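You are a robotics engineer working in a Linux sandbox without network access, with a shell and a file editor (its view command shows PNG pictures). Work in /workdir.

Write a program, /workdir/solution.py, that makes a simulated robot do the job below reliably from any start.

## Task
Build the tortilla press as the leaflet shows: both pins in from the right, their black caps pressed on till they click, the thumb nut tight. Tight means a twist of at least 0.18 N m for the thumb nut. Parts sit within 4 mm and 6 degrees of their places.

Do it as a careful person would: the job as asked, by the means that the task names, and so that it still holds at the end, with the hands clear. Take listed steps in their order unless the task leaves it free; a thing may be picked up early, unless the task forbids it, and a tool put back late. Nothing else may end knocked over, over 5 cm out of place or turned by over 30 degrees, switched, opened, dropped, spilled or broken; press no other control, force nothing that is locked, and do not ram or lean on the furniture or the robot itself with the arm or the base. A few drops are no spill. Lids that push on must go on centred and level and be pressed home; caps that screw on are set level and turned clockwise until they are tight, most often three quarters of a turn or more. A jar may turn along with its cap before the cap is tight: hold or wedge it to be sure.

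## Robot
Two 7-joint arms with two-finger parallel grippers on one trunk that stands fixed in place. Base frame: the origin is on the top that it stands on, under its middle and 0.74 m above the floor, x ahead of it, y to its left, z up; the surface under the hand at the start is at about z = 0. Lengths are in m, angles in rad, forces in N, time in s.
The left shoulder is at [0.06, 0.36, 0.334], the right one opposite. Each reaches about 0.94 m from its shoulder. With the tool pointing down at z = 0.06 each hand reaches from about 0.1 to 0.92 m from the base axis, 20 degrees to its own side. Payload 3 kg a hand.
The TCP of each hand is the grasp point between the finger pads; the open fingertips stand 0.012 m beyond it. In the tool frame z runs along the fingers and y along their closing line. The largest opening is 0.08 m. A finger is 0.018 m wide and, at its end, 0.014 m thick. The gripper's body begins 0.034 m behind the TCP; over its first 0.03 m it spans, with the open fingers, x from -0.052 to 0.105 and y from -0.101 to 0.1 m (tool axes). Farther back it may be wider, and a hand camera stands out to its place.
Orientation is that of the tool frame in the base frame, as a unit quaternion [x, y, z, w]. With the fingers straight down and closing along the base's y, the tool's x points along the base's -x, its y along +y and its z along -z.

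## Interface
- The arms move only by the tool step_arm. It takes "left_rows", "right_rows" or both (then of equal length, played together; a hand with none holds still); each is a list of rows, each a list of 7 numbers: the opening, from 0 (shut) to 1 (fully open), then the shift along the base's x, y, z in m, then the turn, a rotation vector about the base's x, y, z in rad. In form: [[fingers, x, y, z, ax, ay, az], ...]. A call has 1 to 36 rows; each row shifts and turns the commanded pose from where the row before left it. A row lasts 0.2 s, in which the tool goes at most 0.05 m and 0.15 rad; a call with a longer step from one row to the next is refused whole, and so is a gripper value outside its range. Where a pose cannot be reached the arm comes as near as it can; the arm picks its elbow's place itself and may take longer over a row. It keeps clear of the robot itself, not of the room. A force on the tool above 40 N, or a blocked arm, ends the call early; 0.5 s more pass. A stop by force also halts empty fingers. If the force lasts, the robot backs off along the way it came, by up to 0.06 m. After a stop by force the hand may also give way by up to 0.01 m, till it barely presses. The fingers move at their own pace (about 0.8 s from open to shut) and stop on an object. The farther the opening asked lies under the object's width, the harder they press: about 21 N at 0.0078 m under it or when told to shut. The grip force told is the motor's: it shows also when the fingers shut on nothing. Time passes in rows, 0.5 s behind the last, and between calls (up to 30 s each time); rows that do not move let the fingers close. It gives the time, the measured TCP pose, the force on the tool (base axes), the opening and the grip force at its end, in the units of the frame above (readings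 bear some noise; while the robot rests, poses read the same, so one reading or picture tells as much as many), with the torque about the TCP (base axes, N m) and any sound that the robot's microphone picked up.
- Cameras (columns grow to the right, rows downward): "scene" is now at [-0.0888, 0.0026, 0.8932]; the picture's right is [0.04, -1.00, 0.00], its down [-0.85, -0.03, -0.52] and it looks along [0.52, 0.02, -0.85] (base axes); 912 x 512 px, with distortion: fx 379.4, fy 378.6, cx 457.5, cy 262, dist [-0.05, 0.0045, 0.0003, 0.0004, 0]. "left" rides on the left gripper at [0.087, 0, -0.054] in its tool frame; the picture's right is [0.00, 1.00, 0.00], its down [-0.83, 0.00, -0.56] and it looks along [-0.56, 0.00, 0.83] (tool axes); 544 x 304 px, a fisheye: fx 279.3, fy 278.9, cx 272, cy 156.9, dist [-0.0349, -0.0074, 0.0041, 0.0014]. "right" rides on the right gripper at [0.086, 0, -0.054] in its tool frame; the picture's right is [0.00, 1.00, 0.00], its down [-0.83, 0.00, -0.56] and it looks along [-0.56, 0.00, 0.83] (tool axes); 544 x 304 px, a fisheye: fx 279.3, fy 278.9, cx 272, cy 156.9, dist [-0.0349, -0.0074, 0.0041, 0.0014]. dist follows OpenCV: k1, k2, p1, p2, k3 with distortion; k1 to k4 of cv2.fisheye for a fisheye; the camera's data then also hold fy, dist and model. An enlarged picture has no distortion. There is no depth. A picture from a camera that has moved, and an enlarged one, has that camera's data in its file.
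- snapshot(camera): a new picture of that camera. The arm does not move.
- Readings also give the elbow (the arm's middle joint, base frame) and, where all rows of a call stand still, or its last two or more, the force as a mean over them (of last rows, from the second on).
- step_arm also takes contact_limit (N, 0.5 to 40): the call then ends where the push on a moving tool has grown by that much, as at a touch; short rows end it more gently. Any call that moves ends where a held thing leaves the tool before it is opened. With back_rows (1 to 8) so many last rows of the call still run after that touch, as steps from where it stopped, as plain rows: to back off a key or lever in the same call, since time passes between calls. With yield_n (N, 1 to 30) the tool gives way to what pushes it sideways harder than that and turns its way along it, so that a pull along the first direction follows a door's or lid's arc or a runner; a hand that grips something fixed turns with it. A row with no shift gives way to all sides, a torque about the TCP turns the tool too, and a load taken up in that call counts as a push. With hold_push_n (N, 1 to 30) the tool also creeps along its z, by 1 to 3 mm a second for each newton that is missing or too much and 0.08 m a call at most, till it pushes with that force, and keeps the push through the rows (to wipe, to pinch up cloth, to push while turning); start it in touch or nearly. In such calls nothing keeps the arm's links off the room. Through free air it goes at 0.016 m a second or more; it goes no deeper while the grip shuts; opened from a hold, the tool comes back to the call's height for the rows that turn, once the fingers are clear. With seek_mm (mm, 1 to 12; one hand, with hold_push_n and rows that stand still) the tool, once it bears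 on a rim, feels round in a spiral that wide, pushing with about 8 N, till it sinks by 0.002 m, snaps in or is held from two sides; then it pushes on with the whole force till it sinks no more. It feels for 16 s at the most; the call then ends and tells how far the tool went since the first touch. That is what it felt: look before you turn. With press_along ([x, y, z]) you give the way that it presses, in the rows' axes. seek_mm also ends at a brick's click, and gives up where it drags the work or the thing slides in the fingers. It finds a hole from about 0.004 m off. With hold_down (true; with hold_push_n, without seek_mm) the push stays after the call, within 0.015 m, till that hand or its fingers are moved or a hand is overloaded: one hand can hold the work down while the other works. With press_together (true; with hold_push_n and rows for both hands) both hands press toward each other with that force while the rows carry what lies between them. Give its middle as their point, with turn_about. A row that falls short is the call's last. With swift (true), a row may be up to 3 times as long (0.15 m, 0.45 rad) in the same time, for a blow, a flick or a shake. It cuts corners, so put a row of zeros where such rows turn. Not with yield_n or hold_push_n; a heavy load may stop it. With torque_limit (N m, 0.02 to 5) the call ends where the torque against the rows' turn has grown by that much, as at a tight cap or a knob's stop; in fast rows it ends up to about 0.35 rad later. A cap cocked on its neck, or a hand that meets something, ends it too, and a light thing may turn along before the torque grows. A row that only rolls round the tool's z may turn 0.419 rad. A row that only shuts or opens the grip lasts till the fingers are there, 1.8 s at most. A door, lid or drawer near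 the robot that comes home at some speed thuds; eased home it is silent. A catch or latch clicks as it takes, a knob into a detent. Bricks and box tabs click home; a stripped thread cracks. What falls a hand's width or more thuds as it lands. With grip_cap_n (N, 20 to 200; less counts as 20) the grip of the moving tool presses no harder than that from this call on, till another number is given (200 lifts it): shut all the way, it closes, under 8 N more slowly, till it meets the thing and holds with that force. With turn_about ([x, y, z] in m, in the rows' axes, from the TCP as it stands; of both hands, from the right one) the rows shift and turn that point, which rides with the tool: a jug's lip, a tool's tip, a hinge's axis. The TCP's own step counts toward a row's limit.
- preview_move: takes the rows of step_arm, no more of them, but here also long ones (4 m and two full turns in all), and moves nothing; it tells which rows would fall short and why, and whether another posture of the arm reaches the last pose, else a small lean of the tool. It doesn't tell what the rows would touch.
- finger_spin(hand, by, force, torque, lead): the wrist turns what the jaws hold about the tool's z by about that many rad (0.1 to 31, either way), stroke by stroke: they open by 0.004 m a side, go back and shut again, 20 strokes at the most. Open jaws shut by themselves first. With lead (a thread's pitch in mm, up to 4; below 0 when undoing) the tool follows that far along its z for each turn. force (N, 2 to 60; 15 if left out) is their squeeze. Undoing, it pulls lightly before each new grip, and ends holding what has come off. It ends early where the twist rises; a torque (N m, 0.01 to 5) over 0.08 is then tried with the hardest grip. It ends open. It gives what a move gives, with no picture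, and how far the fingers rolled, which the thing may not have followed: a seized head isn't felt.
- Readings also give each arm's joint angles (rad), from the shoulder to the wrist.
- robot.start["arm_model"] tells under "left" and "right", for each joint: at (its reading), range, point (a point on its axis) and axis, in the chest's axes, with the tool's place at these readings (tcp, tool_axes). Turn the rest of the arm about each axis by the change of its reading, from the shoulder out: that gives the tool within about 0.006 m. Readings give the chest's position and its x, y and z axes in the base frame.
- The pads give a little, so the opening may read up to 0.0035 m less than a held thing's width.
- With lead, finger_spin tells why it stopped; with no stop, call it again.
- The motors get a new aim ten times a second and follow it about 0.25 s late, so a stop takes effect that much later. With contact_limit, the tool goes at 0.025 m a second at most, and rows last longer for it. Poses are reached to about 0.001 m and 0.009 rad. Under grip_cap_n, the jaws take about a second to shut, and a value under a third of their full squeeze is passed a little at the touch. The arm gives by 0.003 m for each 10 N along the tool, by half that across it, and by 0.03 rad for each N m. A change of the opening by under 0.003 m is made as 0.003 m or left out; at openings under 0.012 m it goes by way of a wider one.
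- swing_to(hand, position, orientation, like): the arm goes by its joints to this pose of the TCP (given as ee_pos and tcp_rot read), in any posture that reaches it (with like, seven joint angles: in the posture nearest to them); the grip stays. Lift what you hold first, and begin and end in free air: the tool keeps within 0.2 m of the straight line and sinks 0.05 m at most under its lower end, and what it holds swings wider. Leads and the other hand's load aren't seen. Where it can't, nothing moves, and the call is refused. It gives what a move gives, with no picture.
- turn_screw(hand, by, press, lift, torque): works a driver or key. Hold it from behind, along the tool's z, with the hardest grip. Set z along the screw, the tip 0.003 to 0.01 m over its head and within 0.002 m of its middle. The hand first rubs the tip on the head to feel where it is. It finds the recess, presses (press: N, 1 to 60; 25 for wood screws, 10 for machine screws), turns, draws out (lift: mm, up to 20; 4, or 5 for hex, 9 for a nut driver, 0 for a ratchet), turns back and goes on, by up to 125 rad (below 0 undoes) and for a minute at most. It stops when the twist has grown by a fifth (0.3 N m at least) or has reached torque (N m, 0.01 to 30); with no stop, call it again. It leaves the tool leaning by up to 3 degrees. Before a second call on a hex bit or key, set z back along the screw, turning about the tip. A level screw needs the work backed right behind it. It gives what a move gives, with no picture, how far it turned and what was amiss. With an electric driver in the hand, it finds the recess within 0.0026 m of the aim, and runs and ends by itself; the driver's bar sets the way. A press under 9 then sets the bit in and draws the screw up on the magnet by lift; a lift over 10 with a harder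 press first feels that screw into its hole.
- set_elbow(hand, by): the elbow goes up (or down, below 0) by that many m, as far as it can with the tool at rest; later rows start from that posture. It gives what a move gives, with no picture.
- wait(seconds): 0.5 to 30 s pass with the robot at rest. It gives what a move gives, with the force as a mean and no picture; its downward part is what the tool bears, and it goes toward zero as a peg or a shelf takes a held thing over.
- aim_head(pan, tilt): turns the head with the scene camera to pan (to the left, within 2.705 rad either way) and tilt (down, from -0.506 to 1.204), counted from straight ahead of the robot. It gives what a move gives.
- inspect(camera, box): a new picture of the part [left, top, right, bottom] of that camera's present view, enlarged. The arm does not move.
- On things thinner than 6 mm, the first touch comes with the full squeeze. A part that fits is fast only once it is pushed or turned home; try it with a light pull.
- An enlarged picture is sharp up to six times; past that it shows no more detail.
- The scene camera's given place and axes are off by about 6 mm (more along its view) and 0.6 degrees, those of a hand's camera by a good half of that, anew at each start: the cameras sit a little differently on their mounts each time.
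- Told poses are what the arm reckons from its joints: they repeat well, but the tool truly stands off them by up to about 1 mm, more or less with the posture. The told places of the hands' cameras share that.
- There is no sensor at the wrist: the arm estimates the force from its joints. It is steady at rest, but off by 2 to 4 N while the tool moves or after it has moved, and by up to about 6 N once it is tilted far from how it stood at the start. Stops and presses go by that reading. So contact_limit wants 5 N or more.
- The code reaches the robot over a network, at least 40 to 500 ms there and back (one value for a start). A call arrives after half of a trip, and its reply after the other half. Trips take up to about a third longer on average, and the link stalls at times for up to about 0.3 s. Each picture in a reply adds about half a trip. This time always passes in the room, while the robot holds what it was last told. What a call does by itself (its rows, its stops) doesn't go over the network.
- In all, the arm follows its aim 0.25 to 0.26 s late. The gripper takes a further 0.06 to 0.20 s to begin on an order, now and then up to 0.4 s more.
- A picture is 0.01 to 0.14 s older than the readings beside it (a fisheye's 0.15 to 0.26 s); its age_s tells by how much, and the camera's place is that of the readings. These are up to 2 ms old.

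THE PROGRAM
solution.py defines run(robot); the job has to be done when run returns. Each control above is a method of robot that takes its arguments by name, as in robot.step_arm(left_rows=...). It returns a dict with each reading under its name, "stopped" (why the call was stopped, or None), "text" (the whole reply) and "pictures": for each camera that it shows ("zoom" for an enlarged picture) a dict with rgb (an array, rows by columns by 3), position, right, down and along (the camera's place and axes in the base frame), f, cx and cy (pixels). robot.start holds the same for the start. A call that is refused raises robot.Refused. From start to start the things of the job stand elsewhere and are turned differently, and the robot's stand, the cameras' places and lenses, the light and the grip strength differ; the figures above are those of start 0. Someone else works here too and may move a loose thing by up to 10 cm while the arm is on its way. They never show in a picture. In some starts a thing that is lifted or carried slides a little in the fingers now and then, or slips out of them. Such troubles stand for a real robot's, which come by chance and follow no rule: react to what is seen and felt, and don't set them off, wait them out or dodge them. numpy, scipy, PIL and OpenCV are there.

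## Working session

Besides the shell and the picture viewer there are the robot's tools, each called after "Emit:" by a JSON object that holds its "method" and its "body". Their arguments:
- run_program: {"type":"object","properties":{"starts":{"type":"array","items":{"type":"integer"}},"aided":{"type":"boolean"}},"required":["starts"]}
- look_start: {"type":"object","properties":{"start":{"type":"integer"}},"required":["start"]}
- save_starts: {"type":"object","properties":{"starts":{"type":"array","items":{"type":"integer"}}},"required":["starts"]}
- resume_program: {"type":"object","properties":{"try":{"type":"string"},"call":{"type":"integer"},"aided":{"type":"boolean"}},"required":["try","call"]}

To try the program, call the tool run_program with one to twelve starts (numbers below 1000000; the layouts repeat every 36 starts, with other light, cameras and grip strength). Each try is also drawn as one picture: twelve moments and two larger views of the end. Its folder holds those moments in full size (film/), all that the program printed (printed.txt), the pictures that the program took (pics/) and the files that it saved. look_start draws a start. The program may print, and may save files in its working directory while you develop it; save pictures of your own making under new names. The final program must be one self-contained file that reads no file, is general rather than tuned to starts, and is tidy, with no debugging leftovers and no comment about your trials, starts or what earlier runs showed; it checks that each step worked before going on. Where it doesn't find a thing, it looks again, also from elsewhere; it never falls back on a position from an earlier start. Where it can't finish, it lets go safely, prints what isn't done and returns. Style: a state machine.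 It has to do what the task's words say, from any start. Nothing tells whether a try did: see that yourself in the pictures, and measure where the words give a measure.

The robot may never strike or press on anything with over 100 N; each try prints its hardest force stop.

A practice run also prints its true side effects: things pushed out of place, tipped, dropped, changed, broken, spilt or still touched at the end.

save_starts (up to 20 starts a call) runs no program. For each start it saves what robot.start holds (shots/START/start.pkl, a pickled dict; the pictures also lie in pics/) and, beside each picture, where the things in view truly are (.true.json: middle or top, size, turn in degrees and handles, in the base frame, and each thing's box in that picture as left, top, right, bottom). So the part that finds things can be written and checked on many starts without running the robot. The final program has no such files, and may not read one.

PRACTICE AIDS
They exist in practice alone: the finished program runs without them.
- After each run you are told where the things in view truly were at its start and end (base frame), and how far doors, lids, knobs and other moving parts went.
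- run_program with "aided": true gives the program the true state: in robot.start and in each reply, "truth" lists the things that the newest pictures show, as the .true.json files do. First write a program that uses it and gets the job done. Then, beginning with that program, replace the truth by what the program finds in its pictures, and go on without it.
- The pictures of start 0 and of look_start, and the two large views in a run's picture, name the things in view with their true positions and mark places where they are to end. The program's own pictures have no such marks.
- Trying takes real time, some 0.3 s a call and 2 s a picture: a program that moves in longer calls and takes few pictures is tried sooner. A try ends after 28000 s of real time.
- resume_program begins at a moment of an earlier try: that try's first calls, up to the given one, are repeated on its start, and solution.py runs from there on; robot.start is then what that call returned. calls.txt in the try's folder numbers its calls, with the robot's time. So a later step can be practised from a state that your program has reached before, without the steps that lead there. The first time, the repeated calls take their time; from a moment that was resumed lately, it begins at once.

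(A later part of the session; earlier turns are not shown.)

Emit:
{"method": "run_program", "body": {"starts": [117,118,119,120,121,122,123,124]}}

```text
start 117: the program ran to its end; ended at 1038 s after 672 calls; force stops 0; side effects: none; picture: runs/051_start117/film.png
truly, at the start (base frame, m): short post middle [0.631, -0.126, 0.029], turned -88.0 degrees; tall post middle [0.562, -0.206, 0.058], turned 92.0 degrees; short post middle [0.497, -0.115, 0.029], turned 50.0 degrees; tall post middle [0.559, -0.146, 0.058], turned 92.0 degrees; press plate middle [0.412, -0.278, 0.027], turned -89.0 degrees; dowel middle [0.425, 0.138, 0.018], turned 170.0 degrees; dowel middle [0.399, 0.131, 0.018], turned 103.0 degrees; pressure block middle [0.223, 0.326, 0.007], turned 27.0 degrees; press lever middle [0.5, 0.29, 0.038], turned 180.0 degrees; red grip middle [0.375, 0.276, 0.021], turned -133.0 degrees; long pin middle [0.62, 0.288, 0.022], turned 81.0 degrees; short pin middle [0.565, 0.256, 0.022], turned 87.0 degrees; thumb nut middle [0.354, 0.383, 0.012], turned 169.0 degrees; pin cap middle [0.619, -0.361, 0.015], turned 144.0 degrees; pin cap middle [0.611, -0.293, 0.015], turned 92.0 degrees; post board middle [0.483, -0.239, 0.013], turned 92.0 degrees
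truly, at the end (base frame, m): short post middle [0.582, 0.091, 0.037], turned -90.0 degrees; tall post middle [0.382, 0.001, 0.064], turned 90.0 degrees; short post middle [0.582, -0.045, 0.037], turned 90.0 degrees; tall post middle [0.382, 0.048, 0.064], turned 90.0 degrees; press plate middle [0.504, 0.022, 0.053], turned 90.0 degrees; dowel middle [0.488, 0.06, 0.076], turned 164.0 degrees; dowel middle [0.488, -0.016, 0.076], turned 126.0 degrees; pressure block middle [0.488, 0.022, 0.081], turned -90.0 degrees; press lever middle [0.486, 0.025, 0.12], turned 90.0 degrees; red grip middle [0.588, 0.025, 0.125], turned -130.0 degrees; long pin middle [0.581, 0.022, 0.042], turned 87.0 degrees; short pin middle [0.382, 0.024, 0.099], turned 5.0 degrees; thumb nut middle [0.588, 0.025, 0.146], turned 8.0 degrees; pin cap middle [0.581, -0.068, 0.042], turned 0.0 degrees; pin cap middle [0.383, -0.02, 0.099], turned 1.0 degrees; pin board middle [0.49, 0.284, 0.012], turned 90.0 degrees
Trouble: the right hand fell short: stopped in row 5 (right hand): the held thing left the tool; the commanded pose is now the measured one

start 118: the program ran to its end; ended at 1056 s after 638 calls; force stops 0; side effects: none; picture: runs/051_start118/film.png
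truly, at the start (base frame, m): short post middle [0.654, -0.357, 0.029], turned -97.0 degrees; tall post middle [0.573, -0.218, 0.058], turned 90.0 degrees; short post middle [0.631, -0.12, 0.029], turned 97.0 degrees; tall post middle [0.574, -0.158, 0.058], turned 90.0 degrees; press plate middle [0.352, -0.318, 0.027], turned -92.0 degrees; dowel middle [0.415, 0.178, 0.024], turned -27.0 degrees; dowel middle [0.318, 0.227, 0.007], turned 128.0 degrees; pressure block middle [0.446, 0.245, 0.013], turned 93.0 degrees; press lever middle [0.509, 0.284, 0.038], turned -177.0 degrees; red grip middle [0.226, 0.336, 0.015], turned 89.0 degrees; long pin middle [0.629, 0.288, 0.022], turned 83.0 degrees; short pin middle [0.575, 0.254, 0.022], turned 90.0 degrees; thumb nut middle [0.378, 0.398, 0.012], turned -95.0 degrees; pin cap middle [0.613, -0.319, 0.015], turned 100.0 degrees; pin cap middle [0.655, -0.221, 0.015], turned 130.0 degrees; pin board middle [0.499, 0.278, 0.012], turned 93.0 degrees
truly, at the end (base frame, m): short post middle [0.582, -0.044, 0.037], turned -90.0 degrees; tall post middle [0.382, 0.001, 0.064], turned 90.0 degrees; short post middle [0.582, 0.092, 0.037], turned 90.0 degrees; tall post middle [0.382, 0.048, 0.064], turned 90.0 degrees; press plate middle [0.505, 0.023, 0.053], turned 90.0 degrees; dowel middle [0.489, 0.062, 0.076], turned -12.0 degrees; dowel middle [0.488, -0.015, 0.076], turned -116.0 degrees; pressure block middle [0.489, 0.023, 0.081], turned 90.0 degrees; press lever middle [0.486, 0.025, 0.12], turned 90.0 degrees; red grip middle [0.589, 0.025, 0.125], turned 52.0 degrees; long pin middle [0.582, 0.023, 0.042], turned 83.0 degrees; short pin middle [0.382, 0.025, 0.099], turned 5.0 degrees; thumb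 nut middle [0.589, 0.025, 0.146], turned -143.0 degrees; pin cap middle [0.582, -0.068, 0.042], turned 180.0 degrees; pin cap middle [0.382, -0.019, 0.099], turned -180.0 degrees; pin board middle [0.499, 0.278, 0.012], turned 93.0 degrees

start 119: the program ran to its end; ended at 1195 s after 689 calls; force stops 0; side effects: none; picture: runs/051_start119/film.png
truly, at the start (base frame, m): short post middle [0.645, -0.33, 0.029], turned 136.0 degrees; tall post middle [0.57, -0.196, 0.058], turned 90.0 degrees; short post middle [0.516, -0.11, 0.029], turned -111.0 degrees; tall post middle [0.57, -0.136, 0.058], turned 90.0 degrees; press plate middle [0.374, -0.318, 0.027], turned 18.0 degrees; dowel middle [0.396, 0.127, 0.012], turned 145.0 degrees; dowel middle [0.345, 0.171, 0.024], turned 124.0 degrees; pressure block middle [0.435, 0.254, 0.013], turned 90.0 degrees; press lever middle [0.5, 0.29, 0.038], turned 180.0 degrees; red grip middle [0.302, 0.365, 0.015], turned 120.0 degrees; long pin middle [0.62, 0.288, 0.022], turned 67.0 degrees; short pin middle [0.565, 0.256, 0.022], turned 84.0 degrees; thumb nut middle [0.427, 0.449, 0.006], turned 52.0 degrees; pin cap middle [0.667, -0.251, 0.009], turned -131.0 degrees; pin cap middle [0.623, -0.126, 0.015], turned 69.0 degrees; pin board middle [0.49, 0.284, 0.012], turned 90.0 degrees
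truly, at the end (base frame, m): short post middle [0.582, -0.044, 0.037], turned 90.0 degrees; tall post middle [0.382, 0.001, 0.064], turned 90.0 degrees; short post middle [0.582, 0.092, 0.037], turned -90.0 degrees; tall post middle [0.382, 0.048, 0.064], turned 90.0 degrees; press plate middle [0.504, 0.023, 0.053], turned 90.0 degrees; dowel middle [0.488, -0.015, 0.076], turned -44.0 degrees; dowel middle [0.488, 0.061, 0.076], turned 122.0 degrees; pressure block middle [0.488, 0.023, 0.081], turned 90.0 degrees; press lever middle [0.485, 0.025, 0.12], turned 90.0 degrees; red grip middle [0.588, 0.024, 0.125], turned -32.0 degrees; long pin middle [0.582, 0.023, 0.042], turned 86.0 degrees; short pin middle [0.382, 0.024, 0.099], turned 3.0 degrees; thumb nut middle [0.588, 0.025, 0.146], turned -27.0 degrees; pin cap middle [0.382, -0.02, 0.099], turned 0.0 degrees; pin cap middle [0.582, -0.067, 0.042], turned -180.0 degrees; pin board middle [0.49, 0.284, 0.012], turned 90.0 degrees

start 120: the program ran to its end; ended at 1416 s after 685 calls; force stops 0; side effects: none; picture: runs/051_start120/film.png
truly, at the start (base frame, m): short post middle [0.619, -0.089, 0.013], turned -154.0 degrees; tall post middle [0.56, -0.246, 0.058], turned 91.0 degrees; short post middle [0.561, -0.306, 0.031], turned 91.0 degrees; tall post middle [0.559, -0.186, 0.058], turned 91.0 degrees; press plate middle [0.407, -0.239, 0.027], turned 5.0 degrees; dowel middle [0.318, 0.213, 0.018], turned 36.0 degrees; dowel middle [0.22, 0.262, 0.018], turned 141.0 degrees; pressure block middle [0.434, 0.282, 0.013], turned 113.0 degrees; press lever middle [0.514, 0.153, 0.038], turned -98.0 degrees; red grip middle [0.327, 0.357, 0.021], turned 66.0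 degrees; long pin middle [0.62, 0.288, 0.022], turned 78.0 degrees; short pin middle [0.565, 0.256, 0.022], turned 88.0 degrees; thumb nut middle [0.347, 0.41, 0.012], turned 122.0 degrees; pin cap middle [0.626, -0.273, 0.015], turned 6.0 degrees; pin cap middle [0.643, -0.18, 0.015], turned 148.0 degrees; pin board middle [0.49, 0.284, 0.012], turned 90.0 degrees
truly, at the end (base frame, m): short post middle [0.582, 0.092, 0.037], turned -90.0 degrees; tall post middle [0.382, 0.001, 0.064], turned 90.0 degrees; short post middle [0.582, -0.044, 0.037], turned 90.0 degrees; tall post middle [0.382, 0.048, 0.064], turned 90.0 degrees; press plate middle [0.504, 0.023, 0.053], turned 90.0 degrees; dowel middle [0.488, 0.062, 0.076], turned 78.0 degrees; dowel middle [0.488, -0.014, 0.076], turned 12.0 degrees; pressure block middle [0.489, 0.023, 0.081], turned 90.0 degrees; press lever middle [0.487, 0.025, 0.12], turned 89.0 degrees; red grip middle [0.589, 0.024, 0.125], turned -81.0 degrees; long pin middle [0.582, 0.023, 0.042], turned 83.0 degrees; short pin middle [0.383, 0.025, 0.099], turned 4.0 degrees; thumb nut middle [0.589, 0.024, 0.146], turned -50.0 degrees; pin cap middle [0.582, -0.067, 0.042], turned 180.0 degrees; pin cap middle [0.383, -0.02, 0.099], turned -180.0 degrees; pin board middle [0.49, 0.284, 0.012], turned 90.0 degrees
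Trouble: the fingers did not get hold of the left short post

start 121: the program ran to its end; ended at 1085 s after 633 calls; force stops 0; side effects: none; picture: runs/051_start121/film.png
truly, at the start (base frame, m): short post middle [0.455, -0.345, 0.029], turned 15.0 degrees; tall post middle [0.564, -0.2, 0.058], turned 90.0 degrees; short post middle [0.612, -0.252, 0.029], turned -29.0 degrees; tall post middle [0.564, -0.14, 0.058], turned 90.0 degrees; press plate middle [0.418, -0.192, 0.027], turned -176.0 degrees; dowel middle [0.299, 0.307, 0.005], turned 89.0 degrees; dowel middle [0.361, 0.294, 0.024], turned -70.0 degrees; pressure block middle [0.433, 0.278, 0.013], turned -106.0 degrees; press lever middle [0.495, 0.282, 0.038], turned -177.0 degrees; red grip middle [0.431, 0.183, 0.021], turned -26.0 degrees; long pin middle [0.614, 0.286, 0.022], turned 71.0 degrees; short pin middle [0.561, 0.252, 0.022], turned 87.0 degrees; thumb nut middle [0.391, 0.451, 0.006], turned 19.0 degrees; pin cap middle [0.647, -0.381, 0.009], turned -174.0 degrees; pin cap middle [0.621, -0.178, 0.015], turned -75.0 degrees; pin board middle [0.485, 0.276, 0.012], turned 93.0 degrees
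truly, at the end (base frame, m): short post middle [0.583, -0.045, 0.037], turned 90.0 degrees; tall post middle [0.382, 0.0, 0.064], turned 90.0 degrees; short post middle [0.582, 0.091, 0.037], turned 90.0 degrees; tall post middle [0.382, 0.047, 0.064], turned 90.0 degrees; press plate middle [0.504, 0.023, 0.053], turned 90.0 degrees; dowel middle [0.488, -0.015, 0.076], turned 124.0 degrees; dowel middle [0.488, 0.061, 0.076], turned 174.0 degrees; pressure block middle [0.488, 0.023, 0.081], turned -90.0 degrees; press lever middle [0.487, 0.024, 0.12], turned 90.0 degrees; red grip middle [0.59, 0.024, 0.125], turned -28.0 degrees; long pin middle [0.583, 0.022, 0.042], turned 82.0 degrees; short pin middle [0.383, 0.023, 0.099], turned 5.0 degrees; thumb nut middle [0.59, 0.024, 0.146], turned -96.0 degrees; pin cap middle [0.583, -0.068, 0.042], turned -180.0 degrees; pin cap middle [0.383, -0.021, 0.099], turned 0.0 degrees; pin board middle [0.485, 0.276, 0.012], turned 93.0 degrees

start 122: the program ran to its end; ended at 1072 s after 630 calls; force stops 0; side effects: none; picture: runs/051_start122/film.png
truly, at the start (base frame, m): short post middle [0.537, -0.347, 0.029], turned 96.0 degrees; tall post middle [0.579, -0.193, 0.058], turned 96.0 degrees; short post middle [0.456, -0.107, 0.029], turned -111.0 degrees; tall post middle [0.573, -0.134, 0.058], turned 96.0 degrees; press plate middle [0.441, -0.237, 0.027], turned 96.0 degrees; dowel middle [0.333, 0.191, 0.024], turned 8.0 degrees; dowel middle [0.414, 0.174, 0.024], turned -143.0 degrees; pressure block middle [0.435, 0.254, 0.013], turned 90.0 degrees; press lever middle [0.5, 0.29, 0.038], turned -180.0 degrees; red grip middle [0.231, 0.3, 0.015], turned 73.0 degrees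; long pin middle [0.62, 0.288, 0.022], turned 80.0 degrees; short pin middle [0.565, 0.256, 0.022], turned 87.0 degrees; thumb nut middle [0.372, 0.404, 0.012], turned 50.0 degrees; pin cap middle [0.611, -0.349, 0.015], turned -78.0 degrees; pin cap middle [0.659, -0.217, 0.015], turned -156.0 degrees; pin board middle [0.49, 0.284, 0.012], turned 90.0 degrees
truly, at the end (base frame, m): short post middle [0.582, -0.044, 0.037], turned 90.0 degrees; tall post middle [0.382, 0.001, 0.064], turned 90.0 degrees; short post middle [0.582, 0.092, 0.037], turned -90.0 degrees; tall post middle [0.382, 0.048, 0.064], turned 90.0 degrees; press plate middle [0.504, 0.023, 0.053], turned 90.0 degrees; dowel middle [0.488, -0.015, 0.076], turned 37.0 degrees; dowel middle [0.488, 0.061, 0.076], turned -128.0 degrees; pressure block middle [0.489, 0.023, 0.081], turned 90.0 degrees; press lever middle [0.486, 0.025, 0.12], turned 90.0 degrees; red grip middle [0.588, 0.024, 0.125], turned 27.0 degrees; long pin middle [0.582, 0.023, 0.042], turned 82.0 degrees; short pin middle [0.382, 0.025, 0.099], turned 5.0 degrees; thumb nut middle [0.588, 0.024, 0.146], turned -97.0 degrees; pin cap middle [0.382, -0.02, 0.099], turned 0.0 degrees; pin cap middle [0.582, -0.068, 0.042], turned 0.0 degrees; pin board middle [0.49, 0.284, 0.012], turned 90.0 degrees

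start 123: the program ran to its end; ended at 1171 s after 679 calls; force stops 0; side effects: none; picture: runs/051_start123/film.png
truly, at the start (base frame, m): short post middle [0.712, -0.259, 0.013], turned 101.0 degrees; tall post middle [0.57, -0.196, 0.058], turned 90.0 degrees; short post middle [0.65, -0.138, 0.029], turned -2.0 degrees; tall post middle [0.57, -0.136, 0.058], turned 90.0 degrees; press plate middle [0.417, -0.241, 0.027], turned 166.0 degrees; dowel middle [0.338, 0.247, 0.024], turned 134.0 degrees; dowel middle [0.366, 0.161, 0.024], turned -141.0 degrees; pressure block middle [0.268, 0.32, 0.007], turned -88.0 degrees; press lever middle [0.5, 0.29, 0.038], turned 180.0 degrees; red grip middle [0.422, 0.284, 0.021], turned -17.0 degrees; long pin middle [0.62, 0.288, 0.022], turned 67.0 degrees; short pin middle [0.565, 0.256, 0.022], turned 84.0 degrees; thumb nut middle [0.236, 0.422, 0.006], turned 2.0 degrees; pin cap middle [0.646, -0.198, 0.015], turned -129.0 degrees; pin cap middle [0.648, -0.079, 0.009], turned 0.0 degrees; pin board middle [0.49, 0.284, 0.012], turned 90.0 degrees
truly, at the end (base frame, m): short post middle [0.582, -0.044, 0.037], turned -90.0 degrees; tall post middle [0.382, 0.001, 0.064], turned 90.0 degrees; short post middle [0.582, 0.092, 0.037], turned 90.0 degrees; tall post middle [0.382, 0.048, 0.064], turned 90.0 degrees; press plate middle [0.504, 0.024, 0.053], turned 90.0 degrees; dowel middle [0.488, -0.014, 0.076], turned -120.0 degrees; dowel middle [0.488, 0.062, 0.076], turned -128.0 degrees; pressure block middle [0.488, 0.024, 0.081], turned -90.0 degrees; press lever middle [0.485, 0.026, 0.12], turned 90.0 degrees; red grip middle [0.587, 0.025, 0.125], turned -45.0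 degrees; long pin middle [0.582, 0.024, 0.042], turned 85.0 degrees; short pin middle [0.382, 0.025, 0.099], turned 5.0 degrees; thumb nut middle [0.588, 0.025, 0.146], turned 159.0 degrees; pin cap middle [0.382, -0.02, 0.099], turned 1.0 degrees; pin cap middle [0.582, -0.066, 0.042], turned 180.0 degrees; pin board middle [0.49, 0.284, 0.012], turned 90.0 degrees

start 124: the program ran to its end; ended at 1147 s after 718 calls; force stops 0; side effects: none; picture: runs/051_start124/film.png
truly, at the start (base frame, m): short post middle [0.611, -0.329, 0.03], turned -42.0 degrees; tall post middle [0.581, -0.19, 0.058], turned 87.0 degrees; short post middle [0.51, -0.32, 0.029], turned -3.0 degrees; tall post middle [0.584, -0.13, 0.058], turned 87.0 degrees; press plate middle [0.412, -0.155, 0.027], turned 88.0 degrees; dowel middle [0.211, 0.249, 0.018], turned 165.0 degrees; dowel middle [0.389, 0.162, 0.024], turned -121.0 degrees; pressure block middle [0.449, 0.24, 0.013], turned -75.0 degrees; press lever middle [0.5, 0.29, 0.038], turned 180.0 degrees; red grip middle [0.351, 0.313, 0.021], turned 73.0 degrees; long pin middle [0.62, 0.288, 0.022], turned 84.0 degrees; short pin middle [0.565, 0.256, 0.022], turned 88.0 degrees; thumb nut middle [0.344, 0.411, 0.012], turned 162.0 degrees; pin cap middle [0.642, -0.197, 0.015], turned 102.0 degrees; pin cap middle [0.645, -0.107, 0.015], turned 101.0 degrees; pin board middle [0.49, 0.284, 0.012], turned 90.0 degrees
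truly, at the end (base frame, m): short post middle [0.582, -0.044, 0.037], turned -90.0 degrees; tall post middle [0.382, 0.001, 0.064], turned 90.0 degrees; short post middle [0.582, 0.092, 0.037], turned 90.0 degrees; tall post middle [0.382, 0.048, 0.064], turned 90.0 degrees; press plate middle [0.504, 0.023, 0.053], turned 90.0 degrees; dowel middle [0.488, -0.015, 0.076], turned 34.0 degrees; dowel middle [0.489, 0.061, 0.076], turned -180.0 degrees; pressure block middle [0.489, 0.022, 0.081], turned -90.0 degrees; press lever middle [0.486, 0.025, 0.12], turned 89.0 degrees; red grip middle [0.589, 0.024, 0.125], turned -59.0 degrees; long pin middle [0.582, 0.023, 0.042], turned 84.0 degrees; short pin middle [0.382, 0.024, 0.099], turned 3.0 degrees; thumb nut middle [0.588, 0.023, 0.146], turned 110.0 degrees; pin cap middle [0.582, -0.067, 0.042], turned 180.0 degrees; pin cap middle [0.382, -0.02, 0.099], turned 0.0 degrees; pin board middle [0.49, 0.284, 0.012], turned 90.0 degrees
Trouble: the thumb nut is not where it was
```

```bash
cd /workdir && cmp solution.py final_051.py && echo same && wc solution.py && ls runs | tail -12
```

```text
same
  3240  19947 164462 solution.py
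050_start114
050_start115
050_start116
050_start141
051_start117
051_start118
051_start119
051_start120
051_start121
051_start122
051_start123
051_start124
```

Emit:
{"method": "run_program", "body": {"starts": [125,126,127,128,129,130,131,132]}}

```text
start 125: the program ran to its end; ended at 1277 s after 664 calls; force stops 0; side effects: none; picture: runs/052_start125/film.png
truly, at the start (base frame, m): short post middle [0.636, -0.256, 0.019], turned 94.0 degrees; tall post middle [0.581, -0.184, 0.058], turned 92.0 degrees; short post middle [0.526, -0.323, 0.029], turned 116.0 degrees; tall post middle [0.579, -0.124, 0.058], turned 92.0 degrees; press plate middle [0.441, -0.219, 0.027], turned 92.0 degrees; dowel middle [0.208, 0.31, 0.018], turned -169.0 degrees; dowel middle [0.392, 0.203, 0.024], turned -17.0 degrees; pressure block middle [0.435, 0.254, 0.013], turned 90.0 degrees; press lever middle [0.5, 0.258, 0.038], turned -8.0 degrees; red grip middle [0.356, 0.284, 0.021], turned 123.0 degrees; long pin middle [0.62, 0.288, 0.022], turned 77.0 degrees; short pin middle [0.565, 0.256, 0.022], turned 87.0 degrees; thumb nut middle [0.317, 0.398, 0.01], turned -97.0 degrees; pin cap middle [0.662, -0.291, 0.015], turned 73.0 degrees; pin cap middle [0.655, -0.11, 0.015], turned -115.0 degrees; post board middle [0.502, -0.217, 0.013], turned 92.0 degrees
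truly, at the end (base frame, m): short post middle [0.582, 0.092, 0.037], turned 90.0 degrees; tall post middle [0.382, 0.001, 0.064], turned 90.0 degrees; short post middle [0.582, -0.044, 0.037], turned 90.0 degrees; tall post middle [0.382, 0.048, 0.064], turned 90.0 degrees; press plate middle [0.504, 0.023, 0.053], turned 90.0 degrees; dowel middle [0.488, -0.015, 0.076], turned 163.0 degrees; dowel middle [0.489, 0.061, 0.076], turned -16.0 degrees; pressure block middle [0.489, 0.022, 0.081], turned -90.0 degrees; press lever middle [0.485, 0.025, 0.12], turned 89.0 degrees; red grip middle [0.588, 0.024, 0.125], turned 98.0 degrees; long pin middle [0.582, 0.023, 0.042], turned 85.0 degrees; short pin middle [0.382, 0.025, 0.099], turned 5.0 degrees; thumb nut middle [0.588, 0.024, 0.146], turned 80.0 degrees; pin cap middle [0.582, -0.067, 0.042], turned 180.0 degrees; pin cap middle [0.382, -0.019, 0.099], turned 0.0 degrees; pin board middle [0.49, 0.284, 0.012], turned 90.0 degrees
Trouble: the left hand fell short: stopped in row 5 (left hand): the held thing left the tool; the commanded pose is now the measured one

start 126: the program ran to its end; ended at 1188 s after 708 calls; force stops 0; side effects: none; picture: runs/052_start126/film.png
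truly, at the start (base frame, m): short post middle [0.556, -0.152, 0.029], turned -57.0 degrees; tall post middle [0.612, -0.196, 0.058], turned 89.0 degrees; short post middle [0.663, -0.116, 0.029], turned -176.0 degrees; tall post middle [0.613, -0.136, 0.058], turned 89.0 degrees; press plate middle [0.428, -0.316, 0.027], turned -19.0 degrees; dowel middle [0.382, 0.167, 0.024], turned 18.0 degrees; dowel middle [0.379, 0.225, 0.024], turned 149.0 degrees; pressure block middle [0.337, 0.295, 0.011], turned -12.0 degrees; press lever middle [0.55, 0.29, 0.038], turned 180.0 degrees; red grip middle [0.437, 0.28, 0.021], turned 53.0 degrees; long pin middle [0.67, 0.288, 0.022], turned 72.0 degrees; short pin middle [0.615, 0.256, 0.022], turned 85.0 degrees; thumb nut middle [0.369, 0.451, 0.006], turned -6.0 degrees; pin cap middle [0.673, -0.321, 0.015], turned -114.0 degrees; pin cap middle [0.67, -0.264, 0.015], turned -115.0 degrees; pin board middle [0.54, 0.284, 0.012], turned 90.0 degrees
truly, at the end (base frame, m): short post middle [0.632, -0.044, 0.037], turned -90.0 degrees; tall post middle [0.432, 0.001, 0.064], turned 90.0 degrees; short post middle [0.632, 0.092, 0.037], turned -90.0 degrees; tall post middle [0.432, 0.048, 0.064], turned 90.0 degrees; press plate middle [0.554, 0.022, 0.053], turned 90.0 degrees; dowel middle [0.538, 0.06, 0.076], turned 7.0 degrees; dowel middle [0.538, -0.016, 0.076], turned -177.0 degrees; pressure block middle [0.538, 0.021, 0.081], turned 90.0 degrees; press lever middle [0.537, 0.025, 0.12], turned 89.0 degrees; red grip middle [0.639, 0.024, 0.125], turned 15.0 degrees; long pin middle [0.631, 0.022, 0.042], turned 87.0 degrees; short pin middle [0.433, 0.025, 0.099], turned 42.0 degrees; thumb nut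 middle [0.639, 0.024, 0.146], turned -119.0 degrees; pin cap middle [0.632, -0.068, 0.042], turned 0.0 degrees; pin cap middle [0.433, -0.019, 0.099], turned 180.0 degrees; pin board middle [0.54, 0.284, 0.012], turned 90.0 degrees
Trouble: the right short post is not where it was

start 127: the program ran to its end; ended at 1128 s after 664 calls; force stops 0; side effects: none; picture: runs/052_start127/film.png
truly, at the start (base frame, m): short post middle [0.481, -0.171, 0.029], turned 117.0 degrees; tall post middle [0.579, -0.194, 0.058], turned 93.0 degrees; short post middle [0.654, -0.297, 0.029], turned -96.0 degrees; tall post middle [0.576, -0.134, 0.058], turned 93.0 degrees; press plate middle [0.391, -0.319, 0.027], turned -61.0 degrees; dowel middle [0.316, 0.172, 0.018], turned 58.0 degrees; dowel middle [0.357, 0.366, 0.024], turned -128.0 degrees; pressure block middle [0.435, 0.254, 0.013], turned 90.0 degrees; press lever middle [0.5, 0.29, 0.038], turned -180.0 degrees; red grip middle [0.207, 0.314, 0.015], turned -67.0 degrees; long pin middle [0.62, 0.288, 0.022], turned 67.0 degrees; short pin middle [0.565, 0.256, 0.022], turned 84.0 degrees; thumb nut middle [0.262, 0.405, 0.006], turned -99.0 degrees; pin cap middle [0.646, -0.154, 0.015], turned -42.0 degrees; pin cap middle [0.63, -0.113, 0.015], turned 27.0 degrees; pin board middle [0.49, 0.284, 0.012], turned 90.0 degrees
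truly, at the end (base frame, m): short post middle [0.582, 0.092, 0.037], turned 90.0 degrees; tall post middle [0.382, 0.001, 0.064], turned 90.0 degrees; short post middle [0.582, -0.044, 0.037], turned -90.0 degrees; tall post middle [0.382, 0.048, 0.064], turned 90.0 degrees; press plate middle [0.504, 0.023, 0.053], turned 90.0 degrees; dowel middle [0.488, 0.061, 0.076], turned 11.0 degrees; dowel middle [0.488, -0.015, 0.076], turned 65.0 degrees; pressure block middle [0.488, 0.023, 0.081], turned -90.0 degrees; press lever middle [0.485, 0.025, 0.12], turned 89.0 degrees; red grip middle [0.587, 0.024, 0.125], turned -92.0 degrees; long pin middle [0.582, 0.022, 0.042], turned 86.0 degrees; short pin middle [0.382, 0.025, 0.099], turned 4.0 degrees; thumb nut middle [0.588, 0.024, 0.146], turned 67.0 degrees; pin cap middle [0.582, -0.068, 0.042], turned -180.0 degrees; pin cap middle [0.382, -0.02, 0.099], turned 180.0 degrees; pin board middle [0.49, 0.284, 0.012], turned 90.0 degrees
Trouble: the right arm was stopped on its way: stopped (right hand): the held thing left the tool; the commanded pose is now the measured one

start 128: the program ran to its end; ended at 2142 s after 1060 calls; force stops 0; side effects: none; picture: runs/052_start128/film.png
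truly, at the start (base frame, m): short post middle [0.603, -0.117, 0.029], turned 36.0 degrees; tall post middle [0.574, -0.2, 0.058], turned 101.0 degrees; short post middle [0.642, -0.317, 0.029], turned -25.0 degrees; tall post middle [0.562, -0.142, 0.058], turned 101.0 degrees; press plate middle [0.438, -0.356, 0.027], turned 94.0 degrees; dowel middle [0.356, 0.352, 0.024], turned -109.0 degrees; dowel middle [0.379, 0.163, 0.024], turned 111.0 degrees; pressure block middle [0.435, 0.254, 0.013], turned 90.0 degrees; press lever middle [0.5, 0.29, 0.038], turned -180.0 degrees; red grip middle [0.346, 0.276, 0.021], turned -18.0 degrees; long pin middle [0.62, 0.288, 0.022], turned 77.0 degrees; short pin middle [0.565, 0.256, 0.022], turned 87.0 degrees; thumb nut middle [0.314, 0.373, 0.009], turned -178.0 degrees; pin cap middle [0.635, -0.243, 0.015], turned 133.0 degrees; pin cap middle [0.653, -0.169, 0.015], turned -85.0 degrees; post board middle [0.501, -0.246, 0.013], turned 101.0 degrees
truly, at the end (base frame, m): short post middle [0.582, 0.092, 0.037], turned 90.0 degrees; tall post middle [0.382, 0.001, 0.064], turned 90.0 degrees; short post middle [0.582, -0.044, 0.037], turned 90.0 degrees; tall post middle [0.382, 0.048, 0.064], turned 90.0 degrees; press plate middle [0.504, 0.023, 0.053], turned 90.0 degrees; dowel middle [0.487, -0.015, 0.076], turned 72.0 degrees; dowel middle [0.488, 0.061, 0.076], turned 126.0 degrees; pressure block middle [0.488, 0.024, 0.081], turned -90.0 degrees; press lever middle [0.487, 0.024, 0.12], turned 89.0 degrees; red grip middle [0.589, 0.023, 0.125], turned 178.0 degrees; long pin middle [0.581, 0.023, 0.042], turned 64.0 degrees; short pin middle [0.383, 0.025, 0.099], turned 1.0 degrees; thumb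 nut middle [0.589, 0.023, 0.146], turned 131.0 degrees; pin cap middle [0.581, -0.067, 0.042], turned 0.0 degrees; pin cap middle [0.382, -0.02, 0.099], turned -1.0 degrees; pin board middle [0.49, 0.284, 0.012], turned 90.0 degrees
Trouble: the red grip is not where it was
Trouble: the left arm was stopped on its way: stopped (left hand): the held thing left the tool; the commanded pose is now the measured one

start 129: the program ran to its end; ended at 1372 s after 677 calls; force stops 0; side effects: none; picture: runs/052_start129/film.png
truly, at the start (base frame, m): short post middle [0.631, -0.127, 0.029], turned -9.0 degrees; tall post middle [0.569, -0.183, 0.058], turned 91.0 degrees; short post middle [0.577, -0.365, 0.023], turned -4.0 degrees; tall post middle [0.568, -0.123, 0.058], turned 91.0 degrees; press plate middle [0.393, -0.359, 0.026], turned 100.0 degrees; dowel middle [0.37, 0.189, 0.025], turned 90.0 degrees; dowel middle [0.442, 0.169, 0.024], turned -155.0 degrees; pressure block middle [0.331, 0.27, 0.013], turned -93.0 degrees; press lever middle [0.5, 0.29, 0.038], turned 180.0 degrees; red grip middle [0.394, 0.146, 0.021], turned 143.0 degrees; long pin middle [0.62, 0.288, 0.022], turned 85.0 degrees; short pin middle [0.565, 0.256, 0.022], turned 89.0 degrees; thumb nut middle [0.322, 0.388, 0.011], turned 0.0 degrees; pin cap middle [0.654, -0.292, 0.015], turned -135.0 degrees; pin cap middle [0.616, -0.178, 0.015], turned -21.0 degrees; post board middle [0.489, -0.215, 0.013], turned 91.0 degrees
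truly, at the end (base frame, m): short post middle [0.582, 0.084, 0.037], turned 88.0 degrees; tall post middle [0.378, 0.001, 0.064], turned 88.0 degrees; short post middle [0.577, -0.052, 0.037], turned 88.0 degrees; tall post middle [0.38, 0.048, 0.064], turned 87.0 degrees; press plate middle [0.501, 0.018, 0.053], turned 88.0 degrees; dowel middle [0.484, -0.019, 0.076], turned 77.0 degrees; dowel middle [0.487, 0.057, 0.076], turned -115.0 degrees; pressure block middle [0.486, 0.019, 0.081], turned -92.0 degrees; press lever middle [0.483, 0.021, 0.12], turned 87.0 degrees; red grip middle [0.585, 0.015, 0.125], turned 158.0 degrees; long pin middle [0.579, 0.015, 0.042], turned 82.0 degrees; short pin middle [0.38, 0.024, 0.099], turned 1.0 degrees; thumb nut middle [0.586, 0.016, 0.146], turned 136.0 degrees; pin cap middle [0.575, -0.075, 0.042], turned -2.0 degrees; pin cap middle [0.378, -0.02, 0.099], turned -2.0 degrees; pin board middle [0.49, 0.284, 0.012], turned 90.0 degrees
Trouble: the right hand fell short: None
Trouble: the right arm was stopped on its way: stopped (right hand): the held thing left the tool; the commanded pose is now the measured one

start 130: the program ran to its end; ended at 1278 s after 712 calls; force stops 0; side effects: none; picture: runs/052_start130/film.png
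truly, at the start (base frame, m): short post middle [0.531, -0.086, 0.02], turned -78.0 degrees; tall post middle [0.565, -0.206, 0.058], turned 88.0 degrees; short post middle [0.634, -0.148, 0.029], turned -57.0 degrees; tall post middle [0.567, -0.146, 0.058], turned 88.0 degrees; press plate middle [0.423, -0.23, 0.027], turned 88.0 degrees; dowel middle [0.234, 0.334, 0.018], turned -85.0 degrees; dowel middle [0.294, 0.29, 0.018], turned -146.0 degrees; pressure block middle [0.435, 0.254, 0.013], turned 90.0 degrees; press lever middle [0.5, 0.29, 0.038], turned -180.0 degrees; red grip middle [0.337, 0.349, 0.021], turned 131.0 degrees; long pin middle [0.62, 0.288, 0.022], turned 70.0 degrees; short pin middle [0.565, 0.256, 0.022], turned 85.0 degrees; thumb nut middle [0.354, 0.449, 0.006], turned 78.0 degrees; pin cap middle [0.619, -0.357, 0.015], turned -68.0 degrees; pin cap middle [0.663, -0.283, 0.009], turned 170.0 degrees; pin board middle [0.49, 0.284, 0.012], turned 90.0 degrees
truly, at the end (base frame, m): short post middle [0.582, 0.092, 0.037], turned -90.0 degrees; tall post middle [0.382, 0.0, 0.064], turned 90.0 degrees; short post middle [0.583, -0.044, 0.037], turned 90.0 degrees; tall post middle [0.382, 0.047, 0.064], turned 90.0 degrees; press plate middle [0.505, 0.023, 0.053], turned 90.0 degrees; dowel middle [0.489, -0.015, 0.076], turned -148.0 degrees; dowel middle [0.488, 0.061, 0.076], turned 52.0 degrees; pressure block middle [0.489, 0.023, 0.081], turned 90.0 degrees; press lever middle [0.487, 0.025, 0.12], turned 90.0 degrees; red grip middle [0.589, 0.024, 0.125], turned -13.0 degrees; long pin middle [0.582, 0.023, 0.042], turned 83.0 degrees; short pin middle [0.383, 0.025, 0.099], turned -180.0 degrees; thumb nut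 middle [0.589, 0.024, 0.146], turned -24.0 degrees; pin cap middle [0.583, -0.067, 0.042], turned -180.0 degrees; pin cap middle [0.383, -0.02, 0.099], turned 0.0 degrees; pin board middle [0.49, 0.284, 0.012], turned 90.0 degrees

start 131: the program ran to its end; ended at 1261 s after 705 calls; force stops 0; side effects: none; picture: runs/052_start131/film.png
truly, at the start (base frame, m): short post middle [0.531, -0.292, 0.029], turned 38.0 degrees; tall post middle [0.578, -0.184, 0.058], turned 89.0 degrees; short post middle [0.494, -0.167, 0.029], turned -54.0 degrees; tall post middle [0.579, -0.124, 0.058], turned 89.0 degrees; press plate middle [0.398, -0.311, 0.027], turned -11.0 degrees; dowel middle [0.275, 0.354, 0.018], turned -179.0 degrees; dowel middle [0.369, 0.271, 0.024], turned 153.0 degrees; pressure block middle [0.435, 0.248, 0.013], turned 90.0 degrees; press lever middle [0.499, 0.284, 0.038], turned -180.0 degrees; red grip middle [0.332, 0.322, 0.021], turned 0.0 degrees; long pin middle [0.619, 0.282, 0.022], turned 84.0 degrees; short pin middle [0.565, 0.251, 0.022], turned 88.0 degrees; thumb nut middle [0.353, 0.405, 0.012], turned -150.0 degrees; pin cap middle [0.621, -0.321, 0.015], turned -81.0 degrees; pin cap middle [0.661, -0.156, 0.015], turned -17.0 degrees; pin board middle [0.489, 0.278, 0.012], turned 90.0 degrees
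truly, at the end (base frame, m): short post middle [0.582, -0.044, 0.037], turned 90.0 degrees; tall post middle [0.382, 0.001, 0.064], turned 90.0 degrees; short post middle [0.582, 0.092, 0.037], turned -90.0 degrees; tall post middle [0.382, 0.048, 0.064], turned 90.0 degrees; press plate middle [0.503, 0.023, 0.053], turned 90.0 degrees; dowel middle [0.487, -0.015, 0.076], turned -11.0 degrees; dowel middle [0.487, 0.061, 0.076], turned 33.0 degrees; pressure block middle [0.488, 0.024, 0.081], turned -90.0 degrees; press lever middle [0.485, 0.026, 0.12], turned 90.0 degrees; red grip middle [0.587, 0.026, 0.125], turned -129.0 degrees; long pin middle [0.581, 0.023, 0.042], turned 88.0 degrees; short pin middle [0.382, 0.025, 0.099], turned 4.0 degrees; thumb nut middle [0.588, 0.026, 0.146], turned 44.0 degrees; pin cap middle [0.581, -0.067, 0.042], turned -180.0 degrees; pin cap middle [0.382, -0.019, 0.099], turned 0.0 degrees; pin board middle [0.489, 0.278, 0.012], turned 90.0 degrees
Trouble: the right arm was stopped on its way: stopped (right hand): the held thing left the tool; the commanded pose is now the measured one
Trouble: the right hand fell short: stopped in row 4 (right hand): the held thing left the tool; the commanded pose is now the measured one

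start 132: the program ran to its end; ended at 1074 s after 652 calls; force stops 0; side effects: none; picture: runs/052_start132/film.png
truly, at the start (base frame, m): short post middle [0.558, -0.417, 0.012], turned -106.0 degrees; tall post middle [0.57, -0.196, 0.058], turned 90.0 degrees; short post middle [0.664, -0.259, 0.023], turned -87.0 degrees; tall post middle [0.57, -0.136, 0.058], turned 90.0 degrees; press plate middle [0.429, -0.226, 0.027], turned 90.0 degrees; dowel middle [0.403, 0.213, 0.024], turned 114.0 degrees; pressure block middle [0.446, 0.256, 0.013], turned 93.0 degrees; press lever middle [0.529, 0.285, 0.038], turned 7.0 degrees; red grip middle [0.376, 0.344, 0.021], turned 65.0 degrees; long pin middle [0.628, 0.299, 0.022], turned 82.0 degrees; short pin middle [0.575, 0.265, 0.022], turned 90.0 degrees; thumb nut middle [0.366, 0.42, 0.012], turned -125.0 degrees; pin cap middle [0.655, -0.367, 0.012], turned -171.0 degrees; pin cap middle [0.642, -0.164, 0.015], turned 59.0 degrees; pin board middle [0.499, 0.289, 0.012], turned 93.0 degrees; post board middle [0.49, -0.226, 0.013], turned 90.0 degrees
truly, at the end (base frame, m): short post middle [0.582, -0.044, 0.037], turned 90.0 degrees; tall post middle [0.382, 0.001, 0.064], turned 90.0 degrees; short post middle [0.582, 0.092, 0.037], turned -90.0 degrees; tall post middle [0.382, 0.048, 0.064], turned 90.0 degrees; press plate middle [0.503, 0.023, 0.053], turned 90.0 degrees; dowel middle [0.488, 0.061, 0.076], turned 101.0 degrees; dowel middle [0.488, -0.015, 0.076], turned -37.0 degrees; pressure block middle [0.488, 0.022, 0.081], turned 90.0 degrees; press lever middle [0.486, 0.024, 0.12], turned 90.0 degrees; red grip middle [0.589, 0.023, 0.125], turned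 -50.0 degrees; long pin middle [0.582, 0.023, 0.042], turned 0.0 degrees; short pin middle [0.382, 0.025, 0.099], turned 180.0 degrees; thumb nut middle [0.589, 0.023, 0.146], turned 174.0 degrees; pin cap middle [0.582, -0.067, 0.042], turned -180.0 degrees; pin cap middle [0.382, -0.02, 0.099], turned 180.0 degrees; pin board middle [0.499, 0.289, 0.012], turned 93.0 degrees
truly, parts that move: top right island unit drawer slides from 0 (shut) to 475 (open) mm: 0 at the start, 0 to 0 on the way, 0 at the end
Trouble: the short pin does not go in
```

```bash
cd /workdir && ls runs/052_start129 && cat runs/052_start129/printed.txt | head -30 && head -5 runs/052_start129/calls.txt | cut -c1-400 && grep -c . runs/052_start129/calls.txt && grep -n "finger_spin" runs/052_start1*/calls.txt | cut -c1-330 | head -50
```

```text
calls.txt
film
film.png
pics
printed.txt
solution.py
Trouble: the right hand fell short: None
Trouble: the right arm was stopped on its way: stopped (right hand): the held thing left the tool; the commanded pose is now the measured one
1 1.6 s swing_to
2 3.4 s wait
3 6.0 s swing_to
4 7.8 s wait
5 8.2 s inspect
673
```

View /workdir/runs/052_start129/film.png

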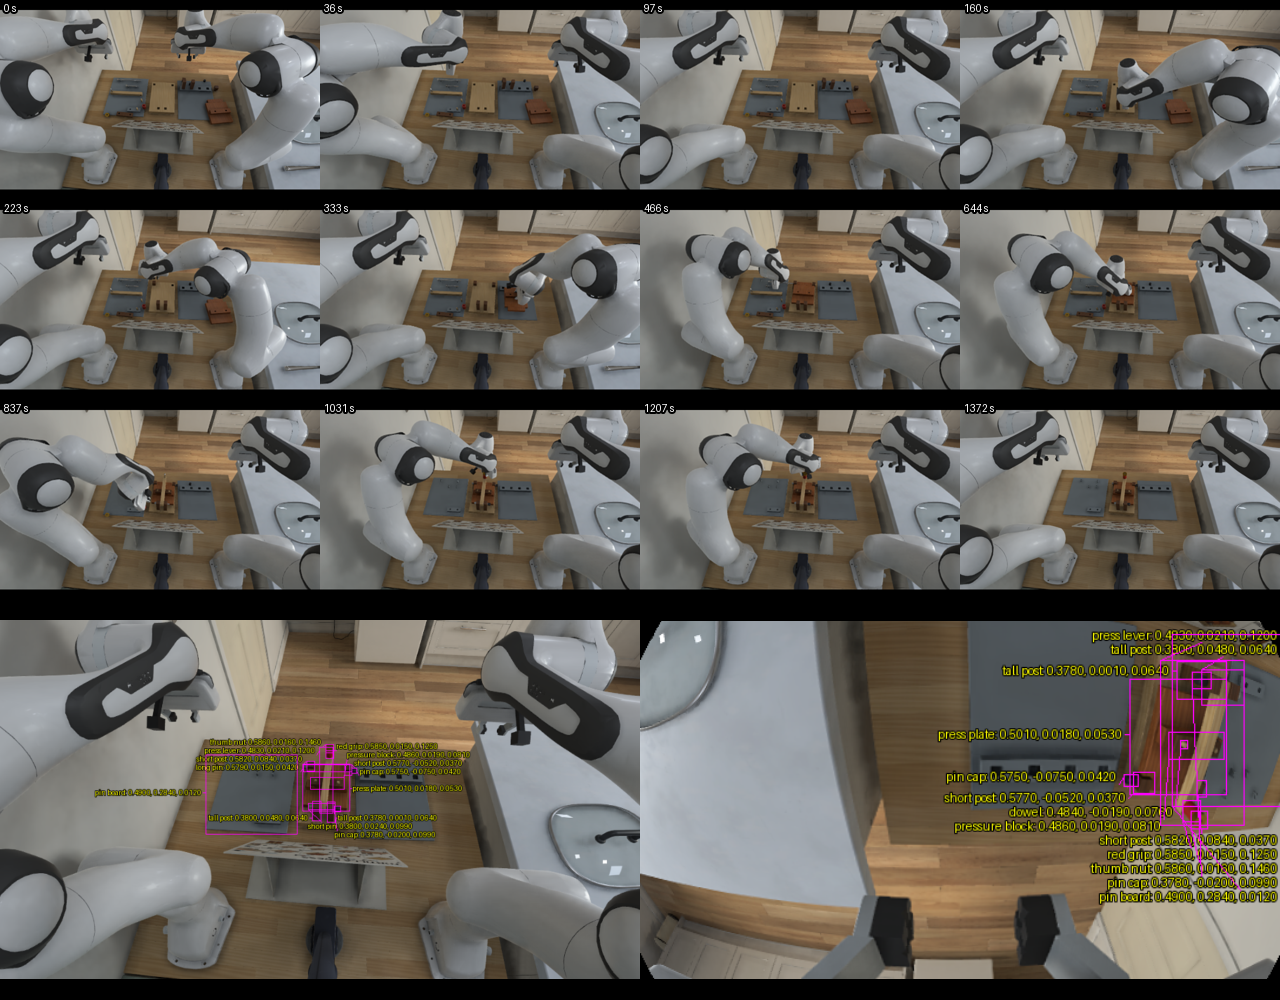

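```bash
cd /workdir && ls -d runs/*start21 runs/*start57 runs/*start93 2>/dev/null; ls shots | head -50 | tr '\n' ' '; echo; ls runs/052_start129/pics | wc -l; ls runs/052_start129/pics | tail -8; ls runs/052_start129/film; tail -30 runs/052_start129/calls.txt | tr '\n' ';'; echo; grep -n "0\.205\|TIGHT\|def tighten\|def screw\|def check\|def final" solution.py | head -20
```

```text
runs/010_start21
runs/039_start57
runs/047_start93
0 1 10 11 12 13 14 15 16 17 18 19 2 20 21 22 23 24 25 26 27 28 29 3 30 31 32 33 34 35 4 5 6 7 8 9 
392
574_zoom.json
574_zoom.png
575_zoom.json
575_zoom.png
732_zoom.json
732_zoom.png
733_zoom.json
733_zoom.png
00_0s.png
01_36s.png
02_97s.png
03_160s.png
04_223s.png
05_333s.png
06_466s.png
07_644s.png
08_837s.png
09_1031s.png
10_1207s.png
11_1372s.png
644 1310.1 s step_arm;645 1312.7 s step_arm;646 1314.2 s step_arm;647 1318.3 s step_arm;648 1319.8 s step_arm;649 1322.3 s step_arm;650 1323.7 s step_arm;651 1325.2 s step_arm;652 1327.2 s step_arm;653 1329.8 s step_arm;654 1331.4 s step_arm;655 1334.7 s step_arm;656 1336.2 s step_arm;657 1338.7 s step_arm;658 1340.1 s step_arm;659 1341.9 s step_arm;660 1343.2 s step_arm;661 1345.2 s step_arm;662 1346.5 s step_arm;663 1351.8 s step_arm;664 1353.7 s step_arm;665 1355.0 s step_arm;666 1359.5 s step_arm;667 1361.5 s step_arm;668 1362.8 s step_arm;669 1365.2 s step_arm;670 1365.6 s inspect;671 1366.2 s inspect;672 1369.9 s swing_to;673 1371.5 s wait;
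3067:    def screw_nut(self):
3075:    def tighten_nut(self):
```

Emit:
{"method": "save_starts", "body": {"starts": [129,130]}}

```text
shots/129: start.pkl, pics/000_scene.true.json, pics/000_right.true.json, pics/000_left.true.json
shots/130: start.pkl, pics/000_scene.true.json, pics/000_right.true.json, pics/000_left.true.json
```

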